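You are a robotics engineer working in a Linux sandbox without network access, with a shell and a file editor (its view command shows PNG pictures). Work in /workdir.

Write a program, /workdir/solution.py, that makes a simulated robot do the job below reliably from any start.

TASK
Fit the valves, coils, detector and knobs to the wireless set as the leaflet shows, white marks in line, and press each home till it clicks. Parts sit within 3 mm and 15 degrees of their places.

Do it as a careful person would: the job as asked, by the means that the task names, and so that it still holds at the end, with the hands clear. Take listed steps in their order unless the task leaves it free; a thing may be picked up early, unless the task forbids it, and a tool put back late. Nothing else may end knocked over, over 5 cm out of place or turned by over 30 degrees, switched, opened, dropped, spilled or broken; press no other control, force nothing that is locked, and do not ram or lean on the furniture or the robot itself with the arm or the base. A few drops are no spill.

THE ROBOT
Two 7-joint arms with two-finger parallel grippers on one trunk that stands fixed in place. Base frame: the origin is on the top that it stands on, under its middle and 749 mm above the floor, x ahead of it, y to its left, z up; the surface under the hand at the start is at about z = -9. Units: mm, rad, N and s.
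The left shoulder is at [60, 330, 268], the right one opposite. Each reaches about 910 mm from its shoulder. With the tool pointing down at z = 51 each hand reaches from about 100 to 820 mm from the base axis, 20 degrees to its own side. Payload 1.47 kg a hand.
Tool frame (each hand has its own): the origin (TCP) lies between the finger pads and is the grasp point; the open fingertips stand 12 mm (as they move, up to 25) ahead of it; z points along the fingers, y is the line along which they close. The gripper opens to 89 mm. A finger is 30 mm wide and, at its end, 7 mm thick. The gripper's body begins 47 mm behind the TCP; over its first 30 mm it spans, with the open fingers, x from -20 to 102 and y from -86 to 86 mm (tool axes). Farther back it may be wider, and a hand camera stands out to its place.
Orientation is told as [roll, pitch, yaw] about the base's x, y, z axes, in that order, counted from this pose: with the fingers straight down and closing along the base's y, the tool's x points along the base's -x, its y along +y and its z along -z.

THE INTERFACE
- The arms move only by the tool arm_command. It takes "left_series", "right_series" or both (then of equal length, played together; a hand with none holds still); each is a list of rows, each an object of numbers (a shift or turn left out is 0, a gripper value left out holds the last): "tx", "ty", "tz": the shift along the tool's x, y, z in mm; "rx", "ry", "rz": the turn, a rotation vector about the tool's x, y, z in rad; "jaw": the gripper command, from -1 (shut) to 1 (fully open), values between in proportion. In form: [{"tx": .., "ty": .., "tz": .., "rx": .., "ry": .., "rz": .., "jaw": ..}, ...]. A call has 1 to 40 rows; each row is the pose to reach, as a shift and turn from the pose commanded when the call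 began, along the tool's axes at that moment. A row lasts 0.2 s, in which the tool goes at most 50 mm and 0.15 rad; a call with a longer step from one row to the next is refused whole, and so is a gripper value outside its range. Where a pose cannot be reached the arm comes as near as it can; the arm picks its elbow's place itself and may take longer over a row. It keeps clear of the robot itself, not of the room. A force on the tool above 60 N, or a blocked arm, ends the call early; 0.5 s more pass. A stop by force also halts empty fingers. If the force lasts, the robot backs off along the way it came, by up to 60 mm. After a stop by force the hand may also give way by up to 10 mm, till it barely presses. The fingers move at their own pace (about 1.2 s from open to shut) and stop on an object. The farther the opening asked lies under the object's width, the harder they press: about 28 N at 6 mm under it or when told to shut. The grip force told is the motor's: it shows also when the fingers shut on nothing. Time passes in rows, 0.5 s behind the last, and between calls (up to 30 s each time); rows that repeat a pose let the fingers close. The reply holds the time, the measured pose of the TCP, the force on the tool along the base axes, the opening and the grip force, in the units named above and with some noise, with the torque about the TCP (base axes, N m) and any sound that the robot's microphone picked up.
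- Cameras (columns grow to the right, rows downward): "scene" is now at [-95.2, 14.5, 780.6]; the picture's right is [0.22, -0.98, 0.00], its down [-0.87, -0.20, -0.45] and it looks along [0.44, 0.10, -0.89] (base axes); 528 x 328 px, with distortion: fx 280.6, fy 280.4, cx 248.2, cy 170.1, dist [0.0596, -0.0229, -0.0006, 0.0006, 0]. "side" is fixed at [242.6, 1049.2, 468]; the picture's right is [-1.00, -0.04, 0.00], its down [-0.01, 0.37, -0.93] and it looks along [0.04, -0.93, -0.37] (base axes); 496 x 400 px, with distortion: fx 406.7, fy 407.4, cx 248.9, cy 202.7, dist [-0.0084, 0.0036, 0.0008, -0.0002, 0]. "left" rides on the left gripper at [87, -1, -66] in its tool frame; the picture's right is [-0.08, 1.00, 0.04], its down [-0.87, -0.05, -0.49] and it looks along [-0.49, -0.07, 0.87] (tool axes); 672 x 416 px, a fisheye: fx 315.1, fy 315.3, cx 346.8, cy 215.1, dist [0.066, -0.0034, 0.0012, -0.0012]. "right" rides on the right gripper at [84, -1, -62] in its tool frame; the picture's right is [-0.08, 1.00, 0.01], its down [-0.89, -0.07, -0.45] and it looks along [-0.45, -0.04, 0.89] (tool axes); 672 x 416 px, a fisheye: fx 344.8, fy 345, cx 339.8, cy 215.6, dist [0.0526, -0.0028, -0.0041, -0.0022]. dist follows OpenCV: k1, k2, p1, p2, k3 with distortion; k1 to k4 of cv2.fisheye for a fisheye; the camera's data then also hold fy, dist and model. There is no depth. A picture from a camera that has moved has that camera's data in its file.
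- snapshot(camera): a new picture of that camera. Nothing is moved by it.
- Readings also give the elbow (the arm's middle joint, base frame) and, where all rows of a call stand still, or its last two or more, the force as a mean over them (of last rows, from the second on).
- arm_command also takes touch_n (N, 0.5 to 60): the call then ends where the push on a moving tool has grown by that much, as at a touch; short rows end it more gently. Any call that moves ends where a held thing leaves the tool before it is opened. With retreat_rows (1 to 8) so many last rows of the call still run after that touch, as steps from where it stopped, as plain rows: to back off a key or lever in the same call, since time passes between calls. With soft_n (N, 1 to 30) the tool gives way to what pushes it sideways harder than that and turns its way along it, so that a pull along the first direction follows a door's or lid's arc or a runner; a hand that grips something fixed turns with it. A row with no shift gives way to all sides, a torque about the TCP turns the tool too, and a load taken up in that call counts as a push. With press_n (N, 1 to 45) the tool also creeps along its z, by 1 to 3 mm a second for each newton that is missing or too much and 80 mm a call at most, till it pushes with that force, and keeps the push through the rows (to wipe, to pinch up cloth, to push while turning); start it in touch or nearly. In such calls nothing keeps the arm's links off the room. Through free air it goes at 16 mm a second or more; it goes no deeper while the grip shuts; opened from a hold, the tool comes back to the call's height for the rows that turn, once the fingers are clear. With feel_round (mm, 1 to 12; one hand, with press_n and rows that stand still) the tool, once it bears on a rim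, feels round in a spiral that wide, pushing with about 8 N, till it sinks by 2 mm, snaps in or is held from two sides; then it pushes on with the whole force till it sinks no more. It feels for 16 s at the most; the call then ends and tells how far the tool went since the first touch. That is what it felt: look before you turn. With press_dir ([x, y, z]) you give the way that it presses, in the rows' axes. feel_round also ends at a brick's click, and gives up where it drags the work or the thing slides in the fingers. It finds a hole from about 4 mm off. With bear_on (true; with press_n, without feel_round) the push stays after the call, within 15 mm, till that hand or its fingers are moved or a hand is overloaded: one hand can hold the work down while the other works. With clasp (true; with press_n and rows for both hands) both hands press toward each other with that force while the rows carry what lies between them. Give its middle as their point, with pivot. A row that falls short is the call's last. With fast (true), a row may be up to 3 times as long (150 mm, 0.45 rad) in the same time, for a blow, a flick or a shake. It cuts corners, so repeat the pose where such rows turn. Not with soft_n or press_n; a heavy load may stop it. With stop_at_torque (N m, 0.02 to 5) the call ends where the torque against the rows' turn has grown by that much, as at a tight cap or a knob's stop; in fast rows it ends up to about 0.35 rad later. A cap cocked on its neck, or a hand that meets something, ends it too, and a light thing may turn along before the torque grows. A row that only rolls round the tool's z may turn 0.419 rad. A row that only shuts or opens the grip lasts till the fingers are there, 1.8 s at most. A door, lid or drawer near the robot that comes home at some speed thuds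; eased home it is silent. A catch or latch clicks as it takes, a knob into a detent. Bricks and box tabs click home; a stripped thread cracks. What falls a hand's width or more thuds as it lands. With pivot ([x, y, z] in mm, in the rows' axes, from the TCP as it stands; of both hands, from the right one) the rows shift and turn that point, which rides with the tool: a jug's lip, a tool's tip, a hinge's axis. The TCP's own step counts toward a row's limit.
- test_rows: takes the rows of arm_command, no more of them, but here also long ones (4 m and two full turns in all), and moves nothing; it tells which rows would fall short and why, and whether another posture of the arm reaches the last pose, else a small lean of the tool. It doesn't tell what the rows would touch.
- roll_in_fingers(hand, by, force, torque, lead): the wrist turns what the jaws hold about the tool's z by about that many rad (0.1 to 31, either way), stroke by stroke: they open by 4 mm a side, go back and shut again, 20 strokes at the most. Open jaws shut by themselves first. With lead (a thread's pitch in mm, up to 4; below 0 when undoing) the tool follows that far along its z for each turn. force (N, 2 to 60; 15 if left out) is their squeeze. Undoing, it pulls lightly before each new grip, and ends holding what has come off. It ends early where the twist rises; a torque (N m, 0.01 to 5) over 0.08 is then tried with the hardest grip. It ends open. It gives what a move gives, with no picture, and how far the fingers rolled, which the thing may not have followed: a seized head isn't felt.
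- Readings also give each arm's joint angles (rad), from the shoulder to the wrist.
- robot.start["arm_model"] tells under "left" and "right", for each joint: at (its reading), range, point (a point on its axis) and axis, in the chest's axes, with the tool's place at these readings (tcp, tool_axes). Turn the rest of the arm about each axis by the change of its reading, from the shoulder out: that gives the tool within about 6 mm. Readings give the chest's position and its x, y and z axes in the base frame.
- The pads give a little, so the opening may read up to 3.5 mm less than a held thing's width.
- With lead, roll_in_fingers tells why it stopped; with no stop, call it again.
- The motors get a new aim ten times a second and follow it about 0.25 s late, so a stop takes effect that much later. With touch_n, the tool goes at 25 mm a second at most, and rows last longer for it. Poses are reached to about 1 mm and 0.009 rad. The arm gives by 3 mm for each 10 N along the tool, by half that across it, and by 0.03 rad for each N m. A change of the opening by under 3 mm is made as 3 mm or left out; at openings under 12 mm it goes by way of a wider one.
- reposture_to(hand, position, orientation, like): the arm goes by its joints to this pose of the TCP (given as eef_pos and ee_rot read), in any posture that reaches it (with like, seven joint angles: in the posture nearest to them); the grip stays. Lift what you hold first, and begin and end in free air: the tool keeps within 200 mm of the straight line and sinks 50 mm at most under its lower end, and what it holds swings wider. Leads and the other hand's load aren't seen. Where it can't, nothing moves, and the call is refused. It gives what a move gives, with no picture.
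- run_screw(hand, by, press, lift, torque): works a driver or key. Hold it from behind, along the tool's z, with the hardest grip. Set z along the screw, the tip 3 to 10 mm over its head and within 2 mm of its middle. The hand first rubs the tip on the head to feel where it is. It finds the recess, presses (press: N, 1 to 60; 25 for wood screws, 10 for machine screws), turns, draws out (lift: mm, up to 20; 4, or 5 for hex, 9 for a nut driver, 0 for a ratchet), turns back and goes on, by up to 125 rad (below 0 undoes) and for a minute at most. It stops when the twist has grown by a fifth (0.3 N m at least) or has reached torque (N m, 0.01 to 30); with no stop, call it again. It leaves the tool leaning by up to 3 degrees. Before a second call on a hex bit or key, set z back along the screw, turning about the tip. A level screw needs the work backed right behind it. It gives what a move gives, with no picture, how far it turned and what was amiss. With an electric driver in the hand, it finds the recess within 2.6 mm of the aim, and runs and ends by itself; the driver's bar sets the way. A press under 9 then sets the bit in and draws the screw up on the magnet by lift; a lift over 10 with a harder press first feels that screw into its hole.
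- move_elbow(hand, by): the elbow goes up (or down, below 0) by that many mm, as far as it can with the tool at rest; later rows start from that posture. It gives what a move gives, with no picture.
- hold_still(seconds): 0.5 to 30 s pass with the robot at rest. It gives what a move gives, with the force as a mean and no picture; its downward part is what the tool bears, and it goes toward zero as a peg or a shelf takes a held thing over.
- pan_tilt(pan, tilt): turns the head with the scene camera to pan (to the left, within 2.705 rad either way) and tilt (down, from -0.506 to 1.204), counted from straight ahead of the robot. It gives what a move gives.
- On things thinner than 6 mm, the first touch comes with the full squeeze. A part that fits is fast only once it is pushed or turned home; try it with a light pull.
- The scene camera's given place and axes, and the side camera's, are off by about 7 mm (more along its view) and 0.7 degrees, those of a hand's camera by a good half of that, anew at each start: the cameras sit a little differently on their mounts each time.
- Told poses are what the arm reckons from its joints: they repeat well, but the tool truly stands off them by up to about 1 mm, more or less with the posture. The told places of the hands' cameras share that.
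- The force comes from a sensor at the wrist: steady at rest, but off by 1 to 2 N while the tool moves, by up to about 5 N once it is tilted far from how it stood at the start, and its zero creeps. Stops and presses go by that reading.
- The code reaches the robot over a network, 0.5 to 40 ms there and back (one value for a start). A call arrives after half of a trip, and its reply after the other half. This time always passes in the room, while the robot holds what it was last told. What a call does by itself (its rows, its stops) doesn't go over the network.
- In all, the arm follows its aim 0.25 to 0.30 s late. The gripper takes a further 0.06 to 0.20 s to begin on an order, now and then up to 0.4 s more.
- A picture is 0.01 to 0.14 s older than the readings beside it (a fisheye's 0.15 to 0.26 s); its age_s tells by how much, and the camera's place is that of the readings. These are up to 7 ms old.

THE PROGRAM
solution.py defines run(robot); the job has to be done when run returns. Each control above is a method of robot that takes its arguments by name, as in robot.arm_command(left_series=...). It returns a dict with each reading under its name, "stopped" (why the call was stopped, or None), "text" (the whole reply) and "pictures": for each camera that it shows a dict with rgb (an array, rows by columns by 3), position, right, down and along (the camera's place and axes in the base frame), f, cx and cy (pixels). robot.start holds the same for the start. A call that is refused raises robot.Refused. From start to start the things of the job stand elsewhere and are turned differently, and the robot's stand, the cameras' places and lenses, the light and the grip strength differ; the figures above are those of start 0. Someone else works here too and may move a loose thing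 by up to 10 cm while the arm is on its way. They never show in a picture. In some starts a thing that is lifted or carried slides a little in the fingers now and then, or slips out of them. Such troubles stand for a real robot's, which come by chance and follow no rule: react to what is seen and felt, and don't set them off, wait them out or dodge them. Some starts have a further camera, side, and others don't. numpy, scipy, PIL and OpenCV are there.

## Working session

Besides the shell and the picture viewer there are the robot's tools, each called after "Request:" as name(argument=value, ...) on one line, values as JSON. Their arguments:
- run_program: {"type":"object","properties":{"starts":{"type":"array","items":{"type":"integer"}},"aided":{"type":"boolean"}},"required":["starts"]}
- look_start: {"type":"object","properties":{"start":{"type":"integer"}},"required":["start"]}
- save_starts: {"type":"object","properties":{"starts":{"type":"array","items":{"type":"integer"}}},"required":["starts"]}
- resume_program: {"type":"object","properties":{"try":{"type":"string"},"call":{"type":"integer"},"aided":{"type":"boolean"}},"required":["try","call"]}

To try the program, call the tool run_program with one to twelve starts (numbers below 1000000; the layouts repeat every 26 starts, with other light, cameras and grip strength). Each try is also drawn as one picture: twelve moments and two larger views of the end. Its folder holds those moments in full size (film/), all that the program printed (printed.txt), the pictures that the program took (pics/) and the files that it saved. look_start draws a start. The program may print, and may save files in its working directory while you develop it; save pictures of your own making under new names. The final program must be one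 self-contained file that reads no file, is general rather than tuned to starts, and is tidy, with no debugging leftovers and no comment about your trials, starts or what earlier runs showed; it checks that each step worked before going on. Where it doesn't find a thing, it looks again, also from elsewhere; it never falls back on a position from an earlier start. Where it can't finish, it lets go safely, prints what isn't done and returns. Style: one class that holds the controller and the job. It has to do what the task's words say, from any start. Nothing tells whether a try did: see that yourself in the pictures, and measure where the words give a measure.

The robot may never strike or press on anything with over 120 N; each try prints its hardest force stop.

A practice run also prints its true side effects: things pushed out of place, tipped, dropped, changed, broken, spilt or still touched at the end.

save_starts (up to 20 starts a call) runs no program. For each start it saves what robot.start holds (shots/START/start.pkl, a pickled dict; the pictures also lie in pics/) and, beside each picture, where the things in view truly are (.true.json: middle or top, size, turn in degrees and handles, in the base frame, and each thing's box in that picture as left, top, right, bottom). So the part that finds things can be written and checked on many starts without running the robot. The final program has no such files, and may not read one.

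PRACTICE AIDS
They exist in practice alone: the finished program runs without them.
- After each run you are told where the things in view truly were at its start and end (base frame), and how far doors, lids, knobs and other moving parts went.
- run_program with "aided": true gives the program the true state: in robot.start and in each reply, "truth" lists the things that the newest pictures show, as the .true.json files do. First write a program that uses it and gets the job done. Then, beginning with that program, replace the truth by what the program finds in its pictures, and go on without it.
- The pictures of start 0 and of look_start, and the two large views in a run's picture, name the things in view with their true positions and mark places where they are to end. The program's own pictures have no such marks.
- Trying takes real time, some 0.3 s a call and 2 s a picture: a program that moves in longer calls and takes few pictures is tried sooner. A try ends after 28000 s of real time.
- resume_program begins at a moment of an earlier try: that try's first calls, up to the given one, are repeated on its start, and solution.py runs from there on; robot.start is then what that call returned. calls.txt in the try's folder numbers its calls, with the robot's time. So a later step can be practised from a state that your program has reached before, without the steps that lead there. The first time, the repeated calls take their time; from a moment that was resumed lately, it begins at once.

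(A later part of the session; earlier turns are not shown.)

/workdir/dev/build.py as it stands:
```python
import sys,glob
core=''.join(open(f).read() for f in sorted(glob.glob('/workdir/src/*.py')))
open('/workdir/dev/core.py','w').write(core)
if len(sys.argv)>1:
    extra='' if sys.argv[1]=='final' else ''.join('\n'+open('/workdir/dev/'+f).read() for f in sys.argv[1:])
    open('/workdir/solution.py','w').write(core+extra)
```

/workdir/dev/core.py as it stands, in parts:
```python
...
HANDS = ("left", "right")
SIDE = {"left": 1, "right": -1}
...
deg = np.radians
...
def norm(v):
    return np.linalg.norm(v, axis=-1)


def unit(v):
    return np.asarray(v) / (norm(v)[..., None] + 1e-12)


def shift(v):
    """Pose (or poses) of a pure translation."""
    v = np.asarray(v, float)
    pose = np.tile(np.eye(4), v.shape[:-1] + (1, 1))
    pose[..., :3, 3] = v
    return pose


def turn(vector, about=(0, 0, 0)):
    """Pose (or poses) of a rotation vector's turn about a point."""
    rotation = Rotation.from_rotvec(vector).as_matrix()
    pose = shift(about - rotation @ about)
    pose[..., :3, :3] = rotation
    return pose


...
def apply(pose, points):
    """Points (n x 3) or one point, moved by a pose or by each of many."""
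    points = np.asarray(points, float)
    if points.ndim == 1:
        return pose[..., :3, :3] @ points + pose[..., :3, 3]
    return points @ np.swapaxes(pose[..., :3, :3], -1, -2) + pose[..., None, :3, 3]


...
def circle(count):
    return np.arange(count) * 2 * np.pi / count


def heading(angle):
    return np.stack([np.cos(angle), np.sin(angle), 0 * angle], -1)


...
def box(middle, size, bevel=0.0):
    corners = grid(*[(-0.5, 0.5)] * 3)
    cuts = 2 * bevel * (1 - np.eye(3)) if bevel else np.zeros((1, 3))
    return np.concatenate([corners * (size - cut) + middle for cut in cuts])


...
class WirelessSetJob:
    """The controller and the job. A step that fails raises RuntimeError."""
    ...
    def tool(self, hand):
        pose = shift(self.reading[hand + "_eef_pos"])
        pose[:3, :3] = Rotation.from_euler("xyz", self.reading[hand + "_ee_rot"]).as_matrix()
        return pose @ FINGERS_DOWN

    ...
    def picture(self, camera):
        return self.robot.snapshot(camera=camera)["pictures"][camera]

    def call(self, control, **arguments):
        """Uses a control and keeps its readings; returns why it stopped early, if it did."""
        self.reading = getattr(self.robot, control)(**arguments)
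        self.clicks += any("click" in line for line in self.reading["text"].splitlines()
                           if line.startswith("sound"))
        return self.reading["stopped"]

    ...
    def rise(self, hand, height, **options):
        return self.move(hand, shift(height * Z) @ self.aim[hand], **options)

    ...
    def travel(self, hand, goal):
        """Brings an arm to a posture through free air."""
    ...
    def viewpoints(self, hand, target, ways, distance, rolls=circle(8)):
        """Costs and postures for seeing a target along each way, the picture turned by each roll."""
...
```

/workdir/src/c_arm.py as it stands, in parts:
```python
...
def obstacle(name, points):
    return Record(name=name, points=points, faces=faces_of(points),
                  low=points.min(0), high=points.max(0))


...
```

View /workdir/v/a.png

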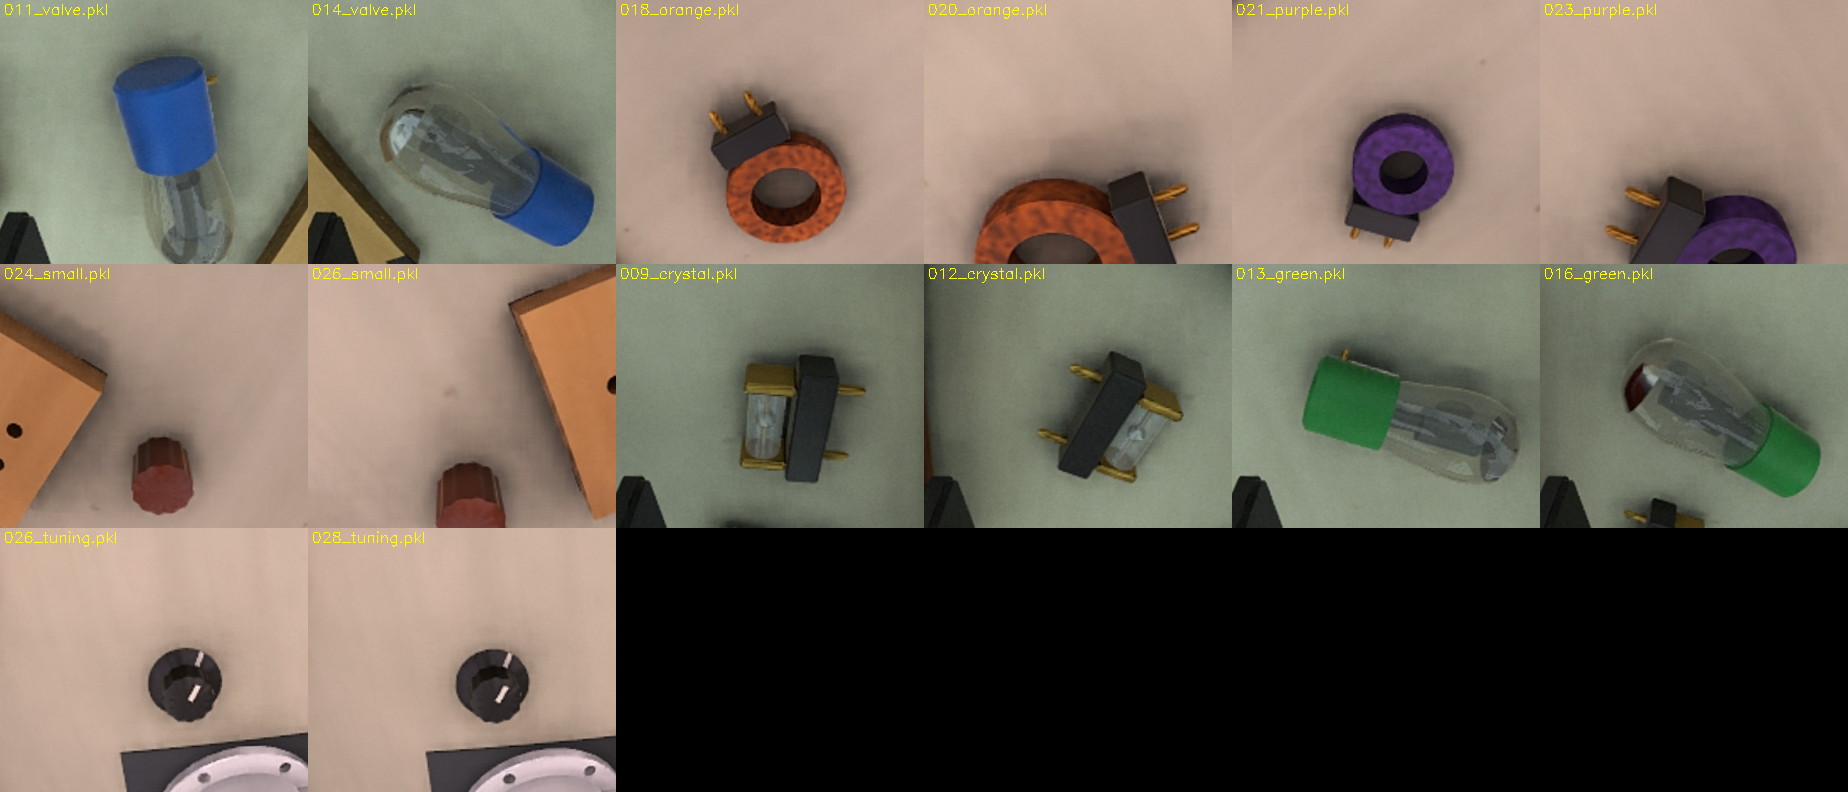

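```bash
cd /workdir && cat > dev/proxy.py <<'EOF'
import pickle as _pk, time as _tm, sys as _sys, builtins as _bi, traceback as _tb
np.set_printoptions(precision=2,suppress=True,linewidth=200)
_log=open('log.txt','w')
def print(*a): _bi.print(*a,file=_log,flush=True)
def say(*a): _bi.print(*a); print(*a)
class Proxy:
    def __init__(s,r,verbose=True):
        s._r=r; s.start=r.start; s.Refused=r.Refused; s._f=open('calls.pk','wb'); s.n=0; s.v=verbose; s.truth={}; s._put('start',{},r.start); s._cpu=_tm.process_time(); s.t0=_tm.time()
    def _put(s,n,kw,r):
        if isinstance(r,dict):
            for t in r.get('truth') or []:
                k=t['name']
                if k=='tuning knob' and k in s.truth and np.linalg.norm(np.subtract(s.truth[k]['centre'],t['centre']))>25: k+='2'
                s.truth[k]=t
            r=dict(r); r['pictures']={c:dict(p,rgb=cv2.imencode('.png',p['rgb'])[1]) for c,p in r.get('pictures',{}).items()}
        _pk.dump((n,kw,r),s._f); s._f.flush()
    def __getattr__(s,n):
        def f(**kw):
            cpu=_tm.process_time()-s._cpu; s.n+=1
            names=[x.name for x in _tb.extract_stack()]; names=names[len(names)-names[::-1].index('run'):]
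            who='/'.join([x for x in names if x not in('call','f','picture')][-3:])
            try: r=getattr(s._r,n)(**kw)
            except s.Refused as e:
                s._put(n,kw,str(e)); print(f'  #{s.n} {who} REFUSED {e}'); s._cpu=_tm.process_time(); raise
            s._put(n,kw,r)
            h=kw.get('hand') or ('left' if 'left_series' in kw else 'right' if 'right_series' in kw else s.__dict__.get('h','left')); s.h=h
            o={k:v for k,v in kw.items() if not k.endswith('series') and k not in('hand','position','orientation','like','press_dir')}
            if n=='test_rows':
                if 'short' in r['text']: print(f'  #{s.n} {who}',r['text'][:300])
            elif n=='snapshot': print(f'  #{s.n} {who} snap {kw["camera"]}'+(f' cpu {cpu:.1f}' if cpu>.5 else ''))
            elif s.v:
                ex=[l for l in r['text'].splitlines() if not l.startswith(('left_','right_','time_s','chest','head pan','left joints','right joints'))]
                print(f"  #{s.n} {who} {h[0]} t{r['time_s']} p{r[h+'_eef_pos']} F{r[h+'_contact_force']} w{r[h+'_gripper_width']} g{r[h+'_gripper_force']} {o or ''} {' | '.join(ex)[:300]}"+(f' cpu {cpu:.1f}' if cpu>.5 else ''))
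            s._cpu=_tm.process_time()
            return r
        return f
EOF
cat > dev/x_survey.py <<'EOF'
SURVEY=[(150,540,270),(480,520,270),(760,330,180),(720,0,180),(450,200,180),(380,-40,90),(250,230,90),(110,90,180)]
def run(robot):
    p=Proxy(robot); j=WirelessSetJob(p)
    j.furniture=[obstacle('unknown',box((900,0,0),(1400,2400,2*285)))]
    def go(h,cost,q,tag):
        print(tag,h,cost.min(),q[cost.argmin()])
        if np.isinf(cost.min()): say('no view',tag); return
        try: j.travel(h,q[cost.argmin()])
        except RuntimeError as e: say(tag,e); return
        j.call('hold_still',seconds=0.5); j.picture(h); p._put('tag',{},tag)
    for h in HANDS:
        if j.tool(h)[2,3]<340: j.rise(h,350-j.tool(h)[2,3])
    for h in HANDS:
        for x,y,roll in SURVEY:
            target=np.array([x,y*SIDE[h],0.]); sh=j.arms[h].points[0]*[1,1,0]
            d=norm(target-sh); eye=sh+unit(target-sh)*np.clip(d,300,640)+440*Z
            eye[0]=max(eye[0],190)
            cost,q=j.viewpoints(h,target,[target-eye],norm(target-eye),SIDE[h]*deg(roll+np.array([0,-30,30,-60,60])))
            go(h,cost+[0,1,1,2,2],q,'survey')
    T=p.truth; j.furniture=[]; j.table=T['wireless set']['foot_top_z'][0]
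    for k,t in T.items():
        if 'size' not in t: continue
        P=shift(t['centre'])@turn(deg(t['yaw'])*Z)@turn(deg(t['tilt'])*X); pts=box(0,np.array(t['size']))
        if k=='leaflet': pts=pts[(pts[:,1]>0)|(pts[:,2]<0)]
        j.furniture.append(obstacle(k,apply(P,pts)))
    c=np.array(T['wireless set']['centre'])+25*Z
    for h in HANDS[::-1]:
        for a in circle(3):
            ways=heading(a+deg([-30,0,30]))*.6-Z
            go(h,*j.viewpoints(h,c,ways,250),'set')
        for k,t in T.items():
            if k.split()[-1] in('valve','coil','detector','knob','knob2') and t['centre'][1]*SIDE[h]>=0:
                ways=np.r_[[-Z],heading(circle(6))*.45-Z]
                cost,q=j.viewpoints(h,np.array(t['centre']),ways,200)
                go(h,cost,q,k)
    say('real',round(_tm.time()-p.t0),'sim',j.reading['time_s'],'things',len(T))
EOF
python3 dev/build.py proxy.py x_survey.py
```

```text
(no output)
```

Request:
run_program(starts=[104,105,106,108,109,110,111,112,113,115,116,117], aided=true)

```text
start 104: the program ran to its end; ended at 126 s after 109 calls; force stops 0; side effects: none; picture: runs/009_start104/film.png
truly, at the start (base frame, mm): wireless set middle [314.0, 73.0, 33.0], turned -101.0 degrees; green valve middle [153.0, 79.0, 8.0], turned 49.0 degrees; red valve middle [87.0, -190.0, 8.0], turned 84.0 degrees; blue valve middle [146.0, -61.0, 8.0], turned -45.0 degrees; yellow valve middle [452.0, -44.0, 8.0], turned -52.0 degrees; orange coil middle [397.0, 390.0, 0.0], turned -50.0 degrees; purple coil middle [223.0, 426.0, 0.0], turned -3.0 degrees; crystal detector middle [611.0, 448.0, 0.0], turned 75.0 degrees; tuning knob middle [603.0, 256.0, 3.0], turned -5.0 degrees; small knob middle [149.0, 255.0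, 3.0], turned 75.0 degrees; tuning knob middle [509.0, 388.0, 3.0], turned 139.0 degrees; leaflet middle [607.0, 16.0, 114.0], turned -102.0 degrees; coil block middle [387.0, 308.0, 1.0], turned -105.0 degrees; valve block middle [277.0, -207.0, -3.0], turned -104.0 degrees
truly, at the end (base frame, mm): wireless set middle [314.0, 73.0, 33.0], turned -101.0 degrees; green valve middle [153.0, 79.0, 8.0], turned 49.0 degrees; red valve middle [87.0, -190.0, 8.0], turned 84.0 degrees; blue valve middle [146.0, -61.0, 8.0], turned -45.0 degrees; yellow valve middle [452.0, -44.0, 8.0], turned -52.0 degrees; orange coil middle [397.0, 390.0, 0.0], turned -50.0 degrees; purple coil middle [223.0, 426.0, 0.0], turned -3.0 degrees; crystal detector middle [611.0, 448.0, 0.0], turned 75.0 degrees; tuning knob middle [603.0, 256.0, 3.0], turned -5.0 degrees; small knob middle [149.0, 255.0, 3.0], turned 75.0 degrees; tuning knob middle [509.0, 388.0, 3.0], turned 139.0 degrees; coil block middle [387.0, 308.0, 1.0], turned -105.0 degrees; leaflet middle [607.0, 16.0, 114.0], turned -102.0 degrees
real 124 sim 126.1 things 14

start 105: the program ran to its end; ended at 129 s after 108 calls; force stops 0; side effects: none; picture: runs/009_start105/film.png
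truly, at the start (base frame, mm): wireless set middle [315.0, 96.0, 39.0], turned -80.0 degrees; green valve middle [552.0, -212.0, 13.0], turned 117.0 degrees; red valve middle [398.0, -318.0, 13.0], turned 145.0 degrees; blue valve middle [280.0, -246.0, 19.0], turned 162.0 degrees; yellow valve middle [212.0, -148.0, 13.0], turned -131.0 degrees; orange coil middle [398.0, 381.0, 5.0], turned -43.0 degrees; purple coil middle [476.0, 445.0, 5.0], turned -162.0 degrees; crystal detector middle [254.0, 486.0, 5.0], turned 84.0 degrees; tuning knob middle [59.0, 202.0, 8.0], turned -75.0 degrees; small knob middle [90.0, 475.0, 8.0], turned 89.0 degrees; tuning knob middle [323.0, 491.0, 8.0], turned -157.0 degrees; leaflet middle [575.0, 143.0, 127.0], turned -85.0 degrees; coil block middle [266.0, 354.0, 6.0], turned -77.0 degrees; valve block middle [358.0, -190.0, 2.0], turned -81.0 degrees
truly, at the end (base frame, mm): wireless set middle [315.0, 96.0, 39.0], turned -80.0 degrees; green valve middle [552.0, -212.0, 13.0], turned 117.0 degrees; red valve middle [398.0, -318.0, 13.0], turned 145.0 degrees; blue valve middle [280.0, -246.0, 19.0], turned 162.0 degrees; yellow valve middle [212.0, -148.0, 13.0], turned -131.0 degrees; orange coil middle [398.0, 381.0, 5.0], turned -43.0 degrees; purple coil middle [476.0, 445.0, 5.0], turned -162.0 degrees; crystal detector middle [254.0, 486.0, 5.0], turned 84.0 degrees; tuning knob middle [59.0, 202.0, 8.0], turned -75.0 degrees; small knob middle [90.0, 475.0, 8.0], turned 89.0 degrees; tuning knob middle [323.0, 491.0, 8.0], turned -157.0 degrees; coil block middle [266.0, 354.0, 6.0], turned -77.0 degrees; leaflet middle [575.0, 143.0, 127.0], turned -85.0 degrees
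real 131 sim 128.9 things 14

start 106: the program ran to its end; ended at 131 s after 107 calls; force stops 0; side effects: none; picture: runs/009_start106/film.png
truly, at the start (base frame, mm): wireless set middle [296.0, 174.0, 37.0], turned -80.0 degrees; green valve middle [457.0, 134.0, 14.0], turned -75.0 degrees; red valve middle [110.0, -63.0, 14.0], turned 164.0 degrees; blue valve middle [183.0, -193.0, 14.0], turned 159.0 degrees; yellow valve middle [512.0, -147.0, 14.0], turned 19.0 degrees; orange coil middle [400.0, 385.0, 6.0], turned -158.0 degrees; purple coil middle [434.0, 560.0, 6.0], turned 111.0 degrees; crystal detector middle [207.0, 601.0, 6.0], turned -169.0 degrees; tuning knob middle [94.0, 494.0, 9.0], turned -108.0 degrees; small knob middle [151.0, 194.0, 9.0], turned -4.0 degrees; tuning knob middle [281.0, 514.0, 9.0], turned 51.0 degrees; valve block middle [358.0, -139.0, 3.0], turned -65.0 degrees; leaflet middle [581.0, 243.0, 137.0], turned -78.0 degrees
truly, at the end (base frame, mm): wireless set middle [296.0, 174.0, 37.0], turned -80.0 degrees; green valve middle [457.0, 134.0, 14.0], turned -75.0 degrees; red valve middle [110.0, -63.0, 14.0], turned 164.0 degrees; blue valve middle [183.0, -193.0, 14.0], turned 159.0 degrees; yellow valve middle [512.0, -147.0, 14.0], turned 19.0 degrees; orange coil middle [400.0, 385.0, 6.0], turned -158.0 degrees; purple coil middle [434.0, 560.0, 6.0], turned 111.0 degrees; crystal detector middle [207.0, 601.0, 6.0], turned -169.0 degrees; tuning knob middle [94.0, 494.0, 9.0], turned -108.0 degrees; small knob middle [151.0, 194.0, 9.0], turned -4.0 degrees; tuning knob middle [281.0, 514.0, 9.0], turned 51.0 degrees; coil block middle [278.0, 413.0, 7.0], turned -83.0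 degrees; leaflet middle [581.0, 243.0, 137.0], turned -78.0 degrees
real 132 sim 130.5 things 14

start 108: the program ran to its end; ended at 126 s after 111 calls; force stops 0; side effects: none; picture: runs/009_start108/film.png
truly, at the start (base frame, mm): wireless set middle [297.0, 206.0, 41.0], turned -80.0 degrees; green valve middle [149.0, -34.0, 16.0], turned 0.0 degrees; red valve middle [234.0, -35.0, 16.0], turned 138.0 degrees; blue valve middle [125.0, 64.0, 16.0], turned -140.0 degrees; yellow valve middle [206.0, -166.0, 16.0], turned -129.0 degrees; orange coil middle [80.0, 537.0, 8.0], turned -172.0 degrees; purple coil middle [186.0, 562.0, 9.0], turned -3.0 degrees; crystal detector middle [442.0, 253.0, 9.0], turned -35.0 degrees; tuning knob middle [253.0, 552.0, 12.0], turned -79.0 degrees; small knob middle [444.0, 442.0, 12.0], turned 161.0 degrees; tuning knob middle [437.0, 625.0, 12.0], turned 30.0 degrees; valve block middle [342.0, -91.0, 6.0], turned 101.0 degrees; leaflet middle [621.0, 240.0, 124.0], turned -78.0 degrees
truly, at the end (base frame, mm): wireless set middle [297.0, 206.0, 41.0], turned -80.0 degrees; green valve middle [149.0, -34.0, 16.0], turned 0.0 degrees; red valve middle [234.0, -35.0, 16.0], turned 138.0 degrees; blue valve middle [125.0, 64.0, 16.0], turned -140.0 degrees; yellow valve middle [206.0, -166.0, 16.0], turned -129.0 degrees; orange coil middle [80.0, 537.0, 8.0], turned -172.0 degrees; purple coil middle [186.0, 562.0, 9.0], turned -3.0 degrees; crystal detector middle [442.0, 253.0, 9.0], turned -35.0 degrees; tuning knob middle [253.0, 552.0, 12.0], turned -79.0 degrees; small knob middle [444.0, 442.0, 12.0], turned 161.0 degrees; tuning knob middle [437.0, 625.0, 12.0], turned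 30.0 degrees; coil block middle [286.0, 460.0, 10.0], turned -78.0 degrees; leaflet middle [621.0, 240.0, 124.0], turned -78.0 degrees
real 130 sim 125.6 things 14

start 109: the program ran to its end; ended at 123 s after 105 calls; force stops 0; side effects: none; picture: runs/009_start109/film.png
truly, at the start (base frame, mm): wireless set middle [247.0, 51.0, 42.0], turned 78.0 degrees; green valve middle [454.0, -122.0, 15.0], turned 72.0 degrees; red valve middle [147.0, -251.0, 15.0], turned 116.0 degrees; blue valve middle [439.0, -377.0, 15.0], turned 129.0 degrees; yellow valve middle [460.0, -251.0, 15.0], turned -95.0 degrees; orange coil middle [387.0, 440.0, 7.0], turned 51.0 degrees; purple coil middle [660.0, 395.0, 7.0], turned 162.0 degrees; crystal detector middle [454.0, -6.0, 7.0], turned -171.0 degrees; tuning knob middle [467.0, 160.0, 10.0], turned -98.0 degrees; small knob middle [192.0, 294.0, 10.0], turned -4.0 degrees; tuning knob middle [562.0, 346.0, 10.0], turned 91.0 degrees; leaflet middle [651.0, -52.0, 135.0], turned -96.0 degrees; valve block middle [312.0, -250.0, 4.0], turned -103.0 degrees; coil block middle [406.0, 300.0, 8.0], turned -101.0 degrees
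truly, at the end (base frame, mm): wireless set middle [247.0, 51.0, 42.0], turned 78.0 degrees; green valve middle [454.0, -122.0, 15.0], turned 72.0 degrees; red valve middle [147.0, -251.0, 15.0], turned 116.0 degrees; blue valve middle [439.0, -377.0, 15.0], turned 129.0 degrees; yellow valve middle [460.0, -251.0, 15.0], turned -95.0 degrees; orange coil middle [387.0, 440.0, 7.0], turned 51.0 degrees; purple coil middle [660.0, 395.0, 7.0], turned 162.0 degrees; crystal detector middle [454.0, -6.0, 7.0], turned -171.0 degrees; tuning knob middle [467.0, 160.0, 10.0], turned -98.0 degrees; small knob middle [192.0, 294.0, 10.0], turned -4.0 degrees; tuning knob middle [562.0, 346.0, 10.0], turned 91.0 degrees; coil block middle [406.0, 300.0, 8.0], turned -101.0 degrees; leaflet middle [651.0, -52.0, 135.0], turned -96.0 degrees
real 124 sim 122.6 things 14

start 110: the program ran to its end; ended at 126 s after 109 calls; force stops 0; side effects: none; picture: runs/009_start110/film.png
truly, at the start (base frame, mm): wireless set middle [231.0, -103.0, 34.0], turned 94.0 degrees; green valve middle [443.0, -16.0, 8.0], turned 93.0 degrees; red valve middle [466.0, -274.0, 8.0], turned -65.0 degrees; blue valve middle [477.0, -376.0, 8.0], turned 156.0 degrees; yellow valve middle [446.0, -149.0, 8.0], turned 96.0 degrees; orange coil middle [257.0, 365.0, -1.0], turned -148.0 degrees; purple coil middle [126.0, 234.0, 0.0], turned -65.0 degrees; crystal detector middle [229.0, 179.0, 0.0], turned -108.0 degrees; tuning knob middle [553.0, 312.0, 3.0], turned 122.0 degrees; small knob middle [192.0, 134.0, 3.0], turned 157.0 degrees; tuning knob middle [375.0, 281.0, 3.0], turned 51.0 degrees; leaflet middle [644.0, 6.0, 116.0], turned -95.0 degrees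; coil block middle [346.0, 161.0, 1.0], turned -91.0 degrees; valve block middle [357.0, -388.0, -3.0], turned -86.0 degrees
truly, at the end (base frame, mm): wireless set middle [231.0, -103.0, 34.0], turned 94.0 degrees; green valve middle [443.0, -16.0, 8.0], turned 93.0 degrees; red valve middle [466.0, -274.0, 8.0], turned -65.0 degrees; blue valve middle [477.0, -376.0, 8.0], turned 156.0 degrees; yellow valve middle [446.0, -149.0, 8.0], turned 96.0 degrees; orange coil middle [257.0, 365.0, -1.0], turned -148.0 degrees; purple coil middle [126.0, 234.0, 0.0], turned -65.0 degrees; crystal detector middle [229.0, 179.0, 0.0], turned -108.0 degrees; tuning knob middle [553.0, 312.0, 3.0], turned 122.0 degrees; small knob middle [192.0, 134.0, 3.0], turned 157.0 degrees; tuning knob middle [375.0, 281.0, 3.0], turned 51.0 degrees; coil block middle [346.0, 161.0, 1.0], turned -91.0 degrees; leaflet middle [644.0, 6.0, 116.0], turned -95.0 degrees
real 128 sim 126.3 things 14

start 111: the program ran to its end; ended at 129 s after 109 calls; force stops 0; side effects: none; picture: runs/009_start111/film.png
truly, at the start (base frame, mm): wireless set middle [365.0, 90.0, 33.0], turned -98.0 degrees; green valve middle [413.0, -198.0, 10.0], turned 123.0 degrees; red valve middle [99.0, -115.0, 10.0], turned -70.0 degrees; blue valve middle [158.0, -8.0, 10.0], turned -37.0 degrees; yellow valve middle [233.0, -294.0, 10.0], turned -67.0 degrees; orange coil middle [293.0, 478.0, 2.0], turned 62.0 degrees; purple coil middle [651.0, 456.0, 2.0], turned 167.0 degrees; crystal detector middle [164.0, 172.0, 2.0], turned -47.0 degrees; tuning knob middle [519.0, 424.0, 5.0], turned 3.0 degrees; small knob middle [591.0, 280.0, 5.0], turned -52.0 degrees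; tuning knob middle [418.0, 472.0, 5.0], turned 29.0 degrees; coil block middle [434.0, 336.0, 3.0], turned -103.0 degrees; valve block middle [295.0, -189.0, 0.0], turned -104.0 degrees; leaflet middle [659.0, -18.0, 130.0], turned -109.0 degrees
truly, at the end (base frame, mm): wireless set middle [365.0, 90.0, 33.0], turned -98.0 degrees; green valve middle [413.0, -198.0, 10.0], turned 123.0 degrees; red valve middle [99.0, -115.0, 10.0], turned -70.0 degrees; blue valve middle [158.0, -8.0, 10.0], turned -37.0 degrees; yellow valve middle [233.0, -294.0, 10.0], turned -67.0 degrees; orange coil middle [293.0, 478.0, 2.0], turned 62.0 degrees; purple coil middle [651.0, 456.0, 2.0], turned 167.0 degrees; crystal detector middle [164.0, 172.0, 2.0], turned -47.0 degrees; tuning knob middle [519.0, 424.0, 5.0], turned 3.0 degrees; small knob middle [591.0, 280.0, 5.0], turned -52.0 degrees; tuning knob middle [418.0, 472.0, 5.0], turned 29.0 degrees; coil block middle [434.0, 336.0, 3.0], turned -103.0 degrees
real 127 sim 128.5 things 14

start 112: the program ran to its end; ended at 121 s after 107 calls; force stops 0; side effects: none; picture: runs/009_start112/film.png
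truly, at the start (base frame, mm): wireless set middle [280.0, 203.0, 39.0], turned 87.0 degrees; green valve middle [272.0, -208.0, 13.0], turned -106.0 degrees; red valve middle [405.0, -35.0, 13.0], turned 8.0 degrees; blue valve middle [261.0, -116.0, 46.0], turned -108.0 degrees; yellow valve middle [87.0, -5.0, 13.0], turned -174.0 degrees; orange coil middle [187.0, 607.0, 4.0], turned 101.0 degrees; purple coil middle [140.0, 487.0, 4.0], turned 87.0 degrees; crystal detector middle [332.0, 570.0, 5.0], turned -91.0 degrees; tuning knob middle [402.0, 678.0, 8.0], turned 66.0 degrees; small knob middle [430.0, 349.0, 8.0], turned -23.0 degrees; tuning knob middle [410.0, 542.0, 8.0], turned 80.0 degrees; leaflet middle [581.0, 170.0, 131.0], turned -93.0 degrees; valve block middle [305.0, -88.0, 1.0], turned -100.0 degrees
truly, at the end (base frame, mm): 
real 125 sim 121.3 things 13

start 113: the program ran to its end; ended at 122 s after 106 calls; force stops 0; side effects: none; picture: runs/009_start113/film.png
truly, at the start (base frame, mm): wireless set middle [311.0, 131.0, 38.0], turned -92.0 degrees; green valve middle [347.0, -303.0, 15.0], turned -180.0 degrees; red valve middle [432.0, -92.0, 15.0], turned -176.0 degrees; blue valve middle [146.0, -93.0, 15.0], turned 73.0 degrees; yellow valve middle [145.0, 14.0, 15.0], turned 148.0 degrees; orange coil middle [334.0, 519.0, 8.0], turned -109.0 degrees; purple coil middle [571.0, 451.0, 8.0], turned 86.0 degrees; crystal detector middle [194.0, 361.0, 8.0], turned 84.0 degrees; tuning knob middle [166.0, 488.0, 11.0], turned 147.0 degrees; small knob middle [428.0, 214.0, 11.0], turned -6.0 degrees; tuning knob middle [519.0, 375.0, 11.0], turned 72.0 degrees; leaflet middle [608.0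, 18.0, 136.0], turned -98.0 degrees; coil block middle [347.0, 389.0, 9.0], turned -89.0 degrees; valve block middle [321.0, -156.0, 5.0], turned -92.0 degrees
truly, at the end (base frame, mm): wireless set middle [311.0, 131.0, 38.0], turned -92.0 degrees; green valve middle [347.0, -303.0, 15.0], turned -180.0 degrees; red valve middle [432.0, -92.0, 15.0], turned -176.0 degrees; blue valve middle [146.0, -93.0, 15.0], turned 73.0 degrees; yellow valve middle [145.0, 14.0, 15.0], turned 148.0 degrees; orange coil middle [334.0, 519.0, 8.0], turned -109.0 degrees; purple coil middle [571.0, 451.0, 8.0], turned 86.0 degrees; crystal detector middle [194.0, 361.0, 8.0], turned 84.0 degrees; tuning knob middle [166.0, 488.0, 11.0], turned 147.0 degrees; small knob middle [428.0, 214.0, 11.0], turned -6.0 degrees; tuning knob middle [519.0, 375.0, 11.0], turned 72.0 degrees; coil block middle [347.0, 389.0, 9.0], turned -89.0 degrees; leaflet middle [608.0, 18.0, 136.0], turned -98.0 degrees
real 127 sim 122.0 things 14

start 115: the program ran to its end; ended at 134 s after 108 calls; force stops 0; side effects: none; picture: runs/009_start115/film.png
truly, at the start (base frame, mm): wireless set middle [528.0, 36.0, 37.0], turned -107.0 degrees; green valve middle [371.0, -182.0, 14.0], turned 44.0 degrees; red valve middle [238.0, 105.0, 14.0], turned 63.0 degrees; blue valve middle [129.0, -141.0, 14.0], turned -6.0 degrees; yellow valve middle [240.0, -186.0, 14.0], turned 135.0 degrees; orange coil middle [555.0, -247.0, 7.0], turned 179.0 degrees; purple coil middle [672.0, -74.0, 7.0], turned -93.0 degrees; crystal detector middle [900.0, -369.0, 7.0], turned -44.0 degrees; tuning knob middle [749.0, -338.0, 10.0], turned -23.0 degrees; small knob middle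 [814.0, 69.0, 10.0], turned 99.0 degrees; tuning knob middle [764.0, -443.0, 10.0], turned 43.0 degrees; leaflet middle [407.0, -412.0, 134.0], turned 173.0 degrees; valve block middle [213.0, -45.0, 4.0], turned 123.0 degrees; coil block middle [730.0, -197.0, 8.0], turned 164.0 degrees
truly, at the end (base frame, mm): wireless set middle [528.0, 36.0, 37.0], turned -107.0 degrees; green valve middle [371.0, -182.0, 14.0], turned 44.0 degrees; red valve middle [238.0, 105.0, 14.0], turned 63.0 degrees; blue valve middle [129.0, -141.0, 14.0], turned -6.0 degrees; yellow valve middle [240.0, -186.0, 14.0], turned 135.0 degrees; orange coil middle [555.0, -247.0, 7.0], turned 179.0 degrees; purple coil middle [672.0, -74.0, 7.0], turned -93.0 degrees; crystal detector middle [900.0, -369.0, 7.0], turned -44.0 degrees; tuning knob middle [749.0, -338.0, 10.0], turned -23.0 degrees; small knob middle [814.0, 69.0, 10.0], turned 99.0 degrees; tuning knob middle [764.0, -443.0, 10.0], turned 43.0 degrees; coil block middle [730.0, -197.0, 8.0], turned 164.0 degrees
real 129 sim 134.0 things 14

start 116: the program ran to its end; ended at 142 s after 114 calls; force stops 0; side effects: none; picture: runs/009_start116/film.png
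truly, at the start (base frame, mm): wireless set middle [266.0, -113.0, 34.0], turned -95.0 degrees; green valve middle [379.0, -339.0, 10.0], turned -149.0 degrees; red valve middle [385.0, -175.0, 10.0], turned 147.0 degrees; blue valve middle [70.0, -154.0, 10.0], turned -44.0 degrees; yellow valve middle [347.0, -548.0, 10.0], turned -86.0 degrees; orange coil middle [544.0, 185.0, 3.0], turned 72.0 degrees; purple coil middle [411.0, 25.0, 3.0], turned -4.0 degrees; crystal detector middle [397.0, -79.0, 3.0], turned -32.0 degrees; tuning knob middle [132.0, 198.0, 6.0], turned 174.0 degrees; small knob middle [53.0, 218.0, 6.0], turned 41.0 degrees; tuning knob middle [374.0, 375.0, 6.0], turned -68.0 degrees; leaflet middle [583.0, -164.0, 122.0], turned -105.0 degrees; coil block middle [321.0, 144.0, 4.0], turned -118.0 degrees; valve block middle [258.0, -393.0, 0.0], turned -94.0 degrees
truly, at the end (base frame, mm): wireless set middle [266.0, -113.0, 34.0], turned -95.0 degrees; green valve middle [379.0, -339.0, 10.0], turned -149.0 degrees; red valve middle [385.0, -175.0, 10.0], turned 147.0 degrees; blue valve middle [70.0, -154.0, 10.0], turned -44.0 degrees; yellow valve middle [347.0, -548.0, 10.0], turned -86.0 degrees; orange coil middle [544.0, 185.0, 3.0], turned 72.0 degrees; purple coil middle [411.0, 25.0, 3.0], turned -4.0 degrees; crystal detector middle [397.0, -79.0, 3.0], turned -32.0 degrees; tuning knob middle [132.0, 198.0, 6.0], turned 174.0 degrees; small knob middle [53.0, 218.0, 6.0], turned 41.0 degrees; tuning knob middle [374.0, 375.0, 6.0], turned -68.0 degrees; coil block middle [321.0, 144.0, 4.0], turned -118.0 degrees
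real 139 sim 142.4 things 14

start 117: the program ran to its end; ended at 141 s after 113 calls; force stops 0; side effects: none; picture: runs/009_start117/film.png
truly, at the start (base frame, mm): wireless set middle [321.0, -77.0, 38.0], turned -105.0 degrees; green valve middle [464.0, -77.0, 12.0], turned 162.0 degrees; red valve middle [47.0, -151.0, 12.0], turned -17.0 degrees; blue valve middle [165.0, -423.0, 12.0], turned -159.0 degrees; yellow valve middle [388.0, -360.0, 12.0], turned 114.0 degrees; orange coil middle [586.0, 193.0, 4.0], turned -173.0 degrees; purple coil middle [313.0, 444.0, 4.0], turned 165.0 degrees; crystal detector middle [139.0, 201.0, 4.0], turned 176.0 degrees; tuning knob middle [510.0, 166.0, 7.0], turned 31.0 degrees; small knob middle [249.0, 221.0, 7.0], turned -7.0 degrees; tuning knob middle [446.0, 289.0, 7.0], turned 177.0 degrees; leaflet middle [597.0, -122.0, 122.0], turned -102.0 degrees; coil block middle [387.0, 195.0, 5.0], turned -107.0 degrees; valve block middle [257.0, -383.0, 1.0], turned -82.0 degrees
truly, at the end (base frame, mm): wireless set middle [321.0, -77.0, 38.0], turned -105.0 degrees; green valve middle [464.0, -77.0, 12.0], turned 162.0 degrees; red valve middle [47.0, -151.0, 12.0], turned -17.0 degrees; blue valve middle [165.0, -423.0, 12.0], turned -159.0 degrees; yellow valve middle [388.0, -360.0, 12.0], turned 114.0 degrees; orange coil middle [586.0, 193.0, 4.0], turned -173.0 degrees; purple coil middle [313.0, 444.0, 4.0], turned 165.0 degrees; crystal detector middle [139.0, 201.0, 4.0], turned 176.0 degrees; tuning knob middle [510.0, 166.0, 7.0], turned 31.0 degrees; small knob middle [249.0, 221.0, 7.0], turned -7.0 degrees; tuning knob middle [446.0, 289.0, 7.0], turned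 177.0 degrees; coil block middle [387.0, 195.0, 5.0], turned -107.0 degrees; leaflet middle [597.0, -122.0, 122.0], turned -102.0 degrees
real 137 sim 140.6 things 14
```

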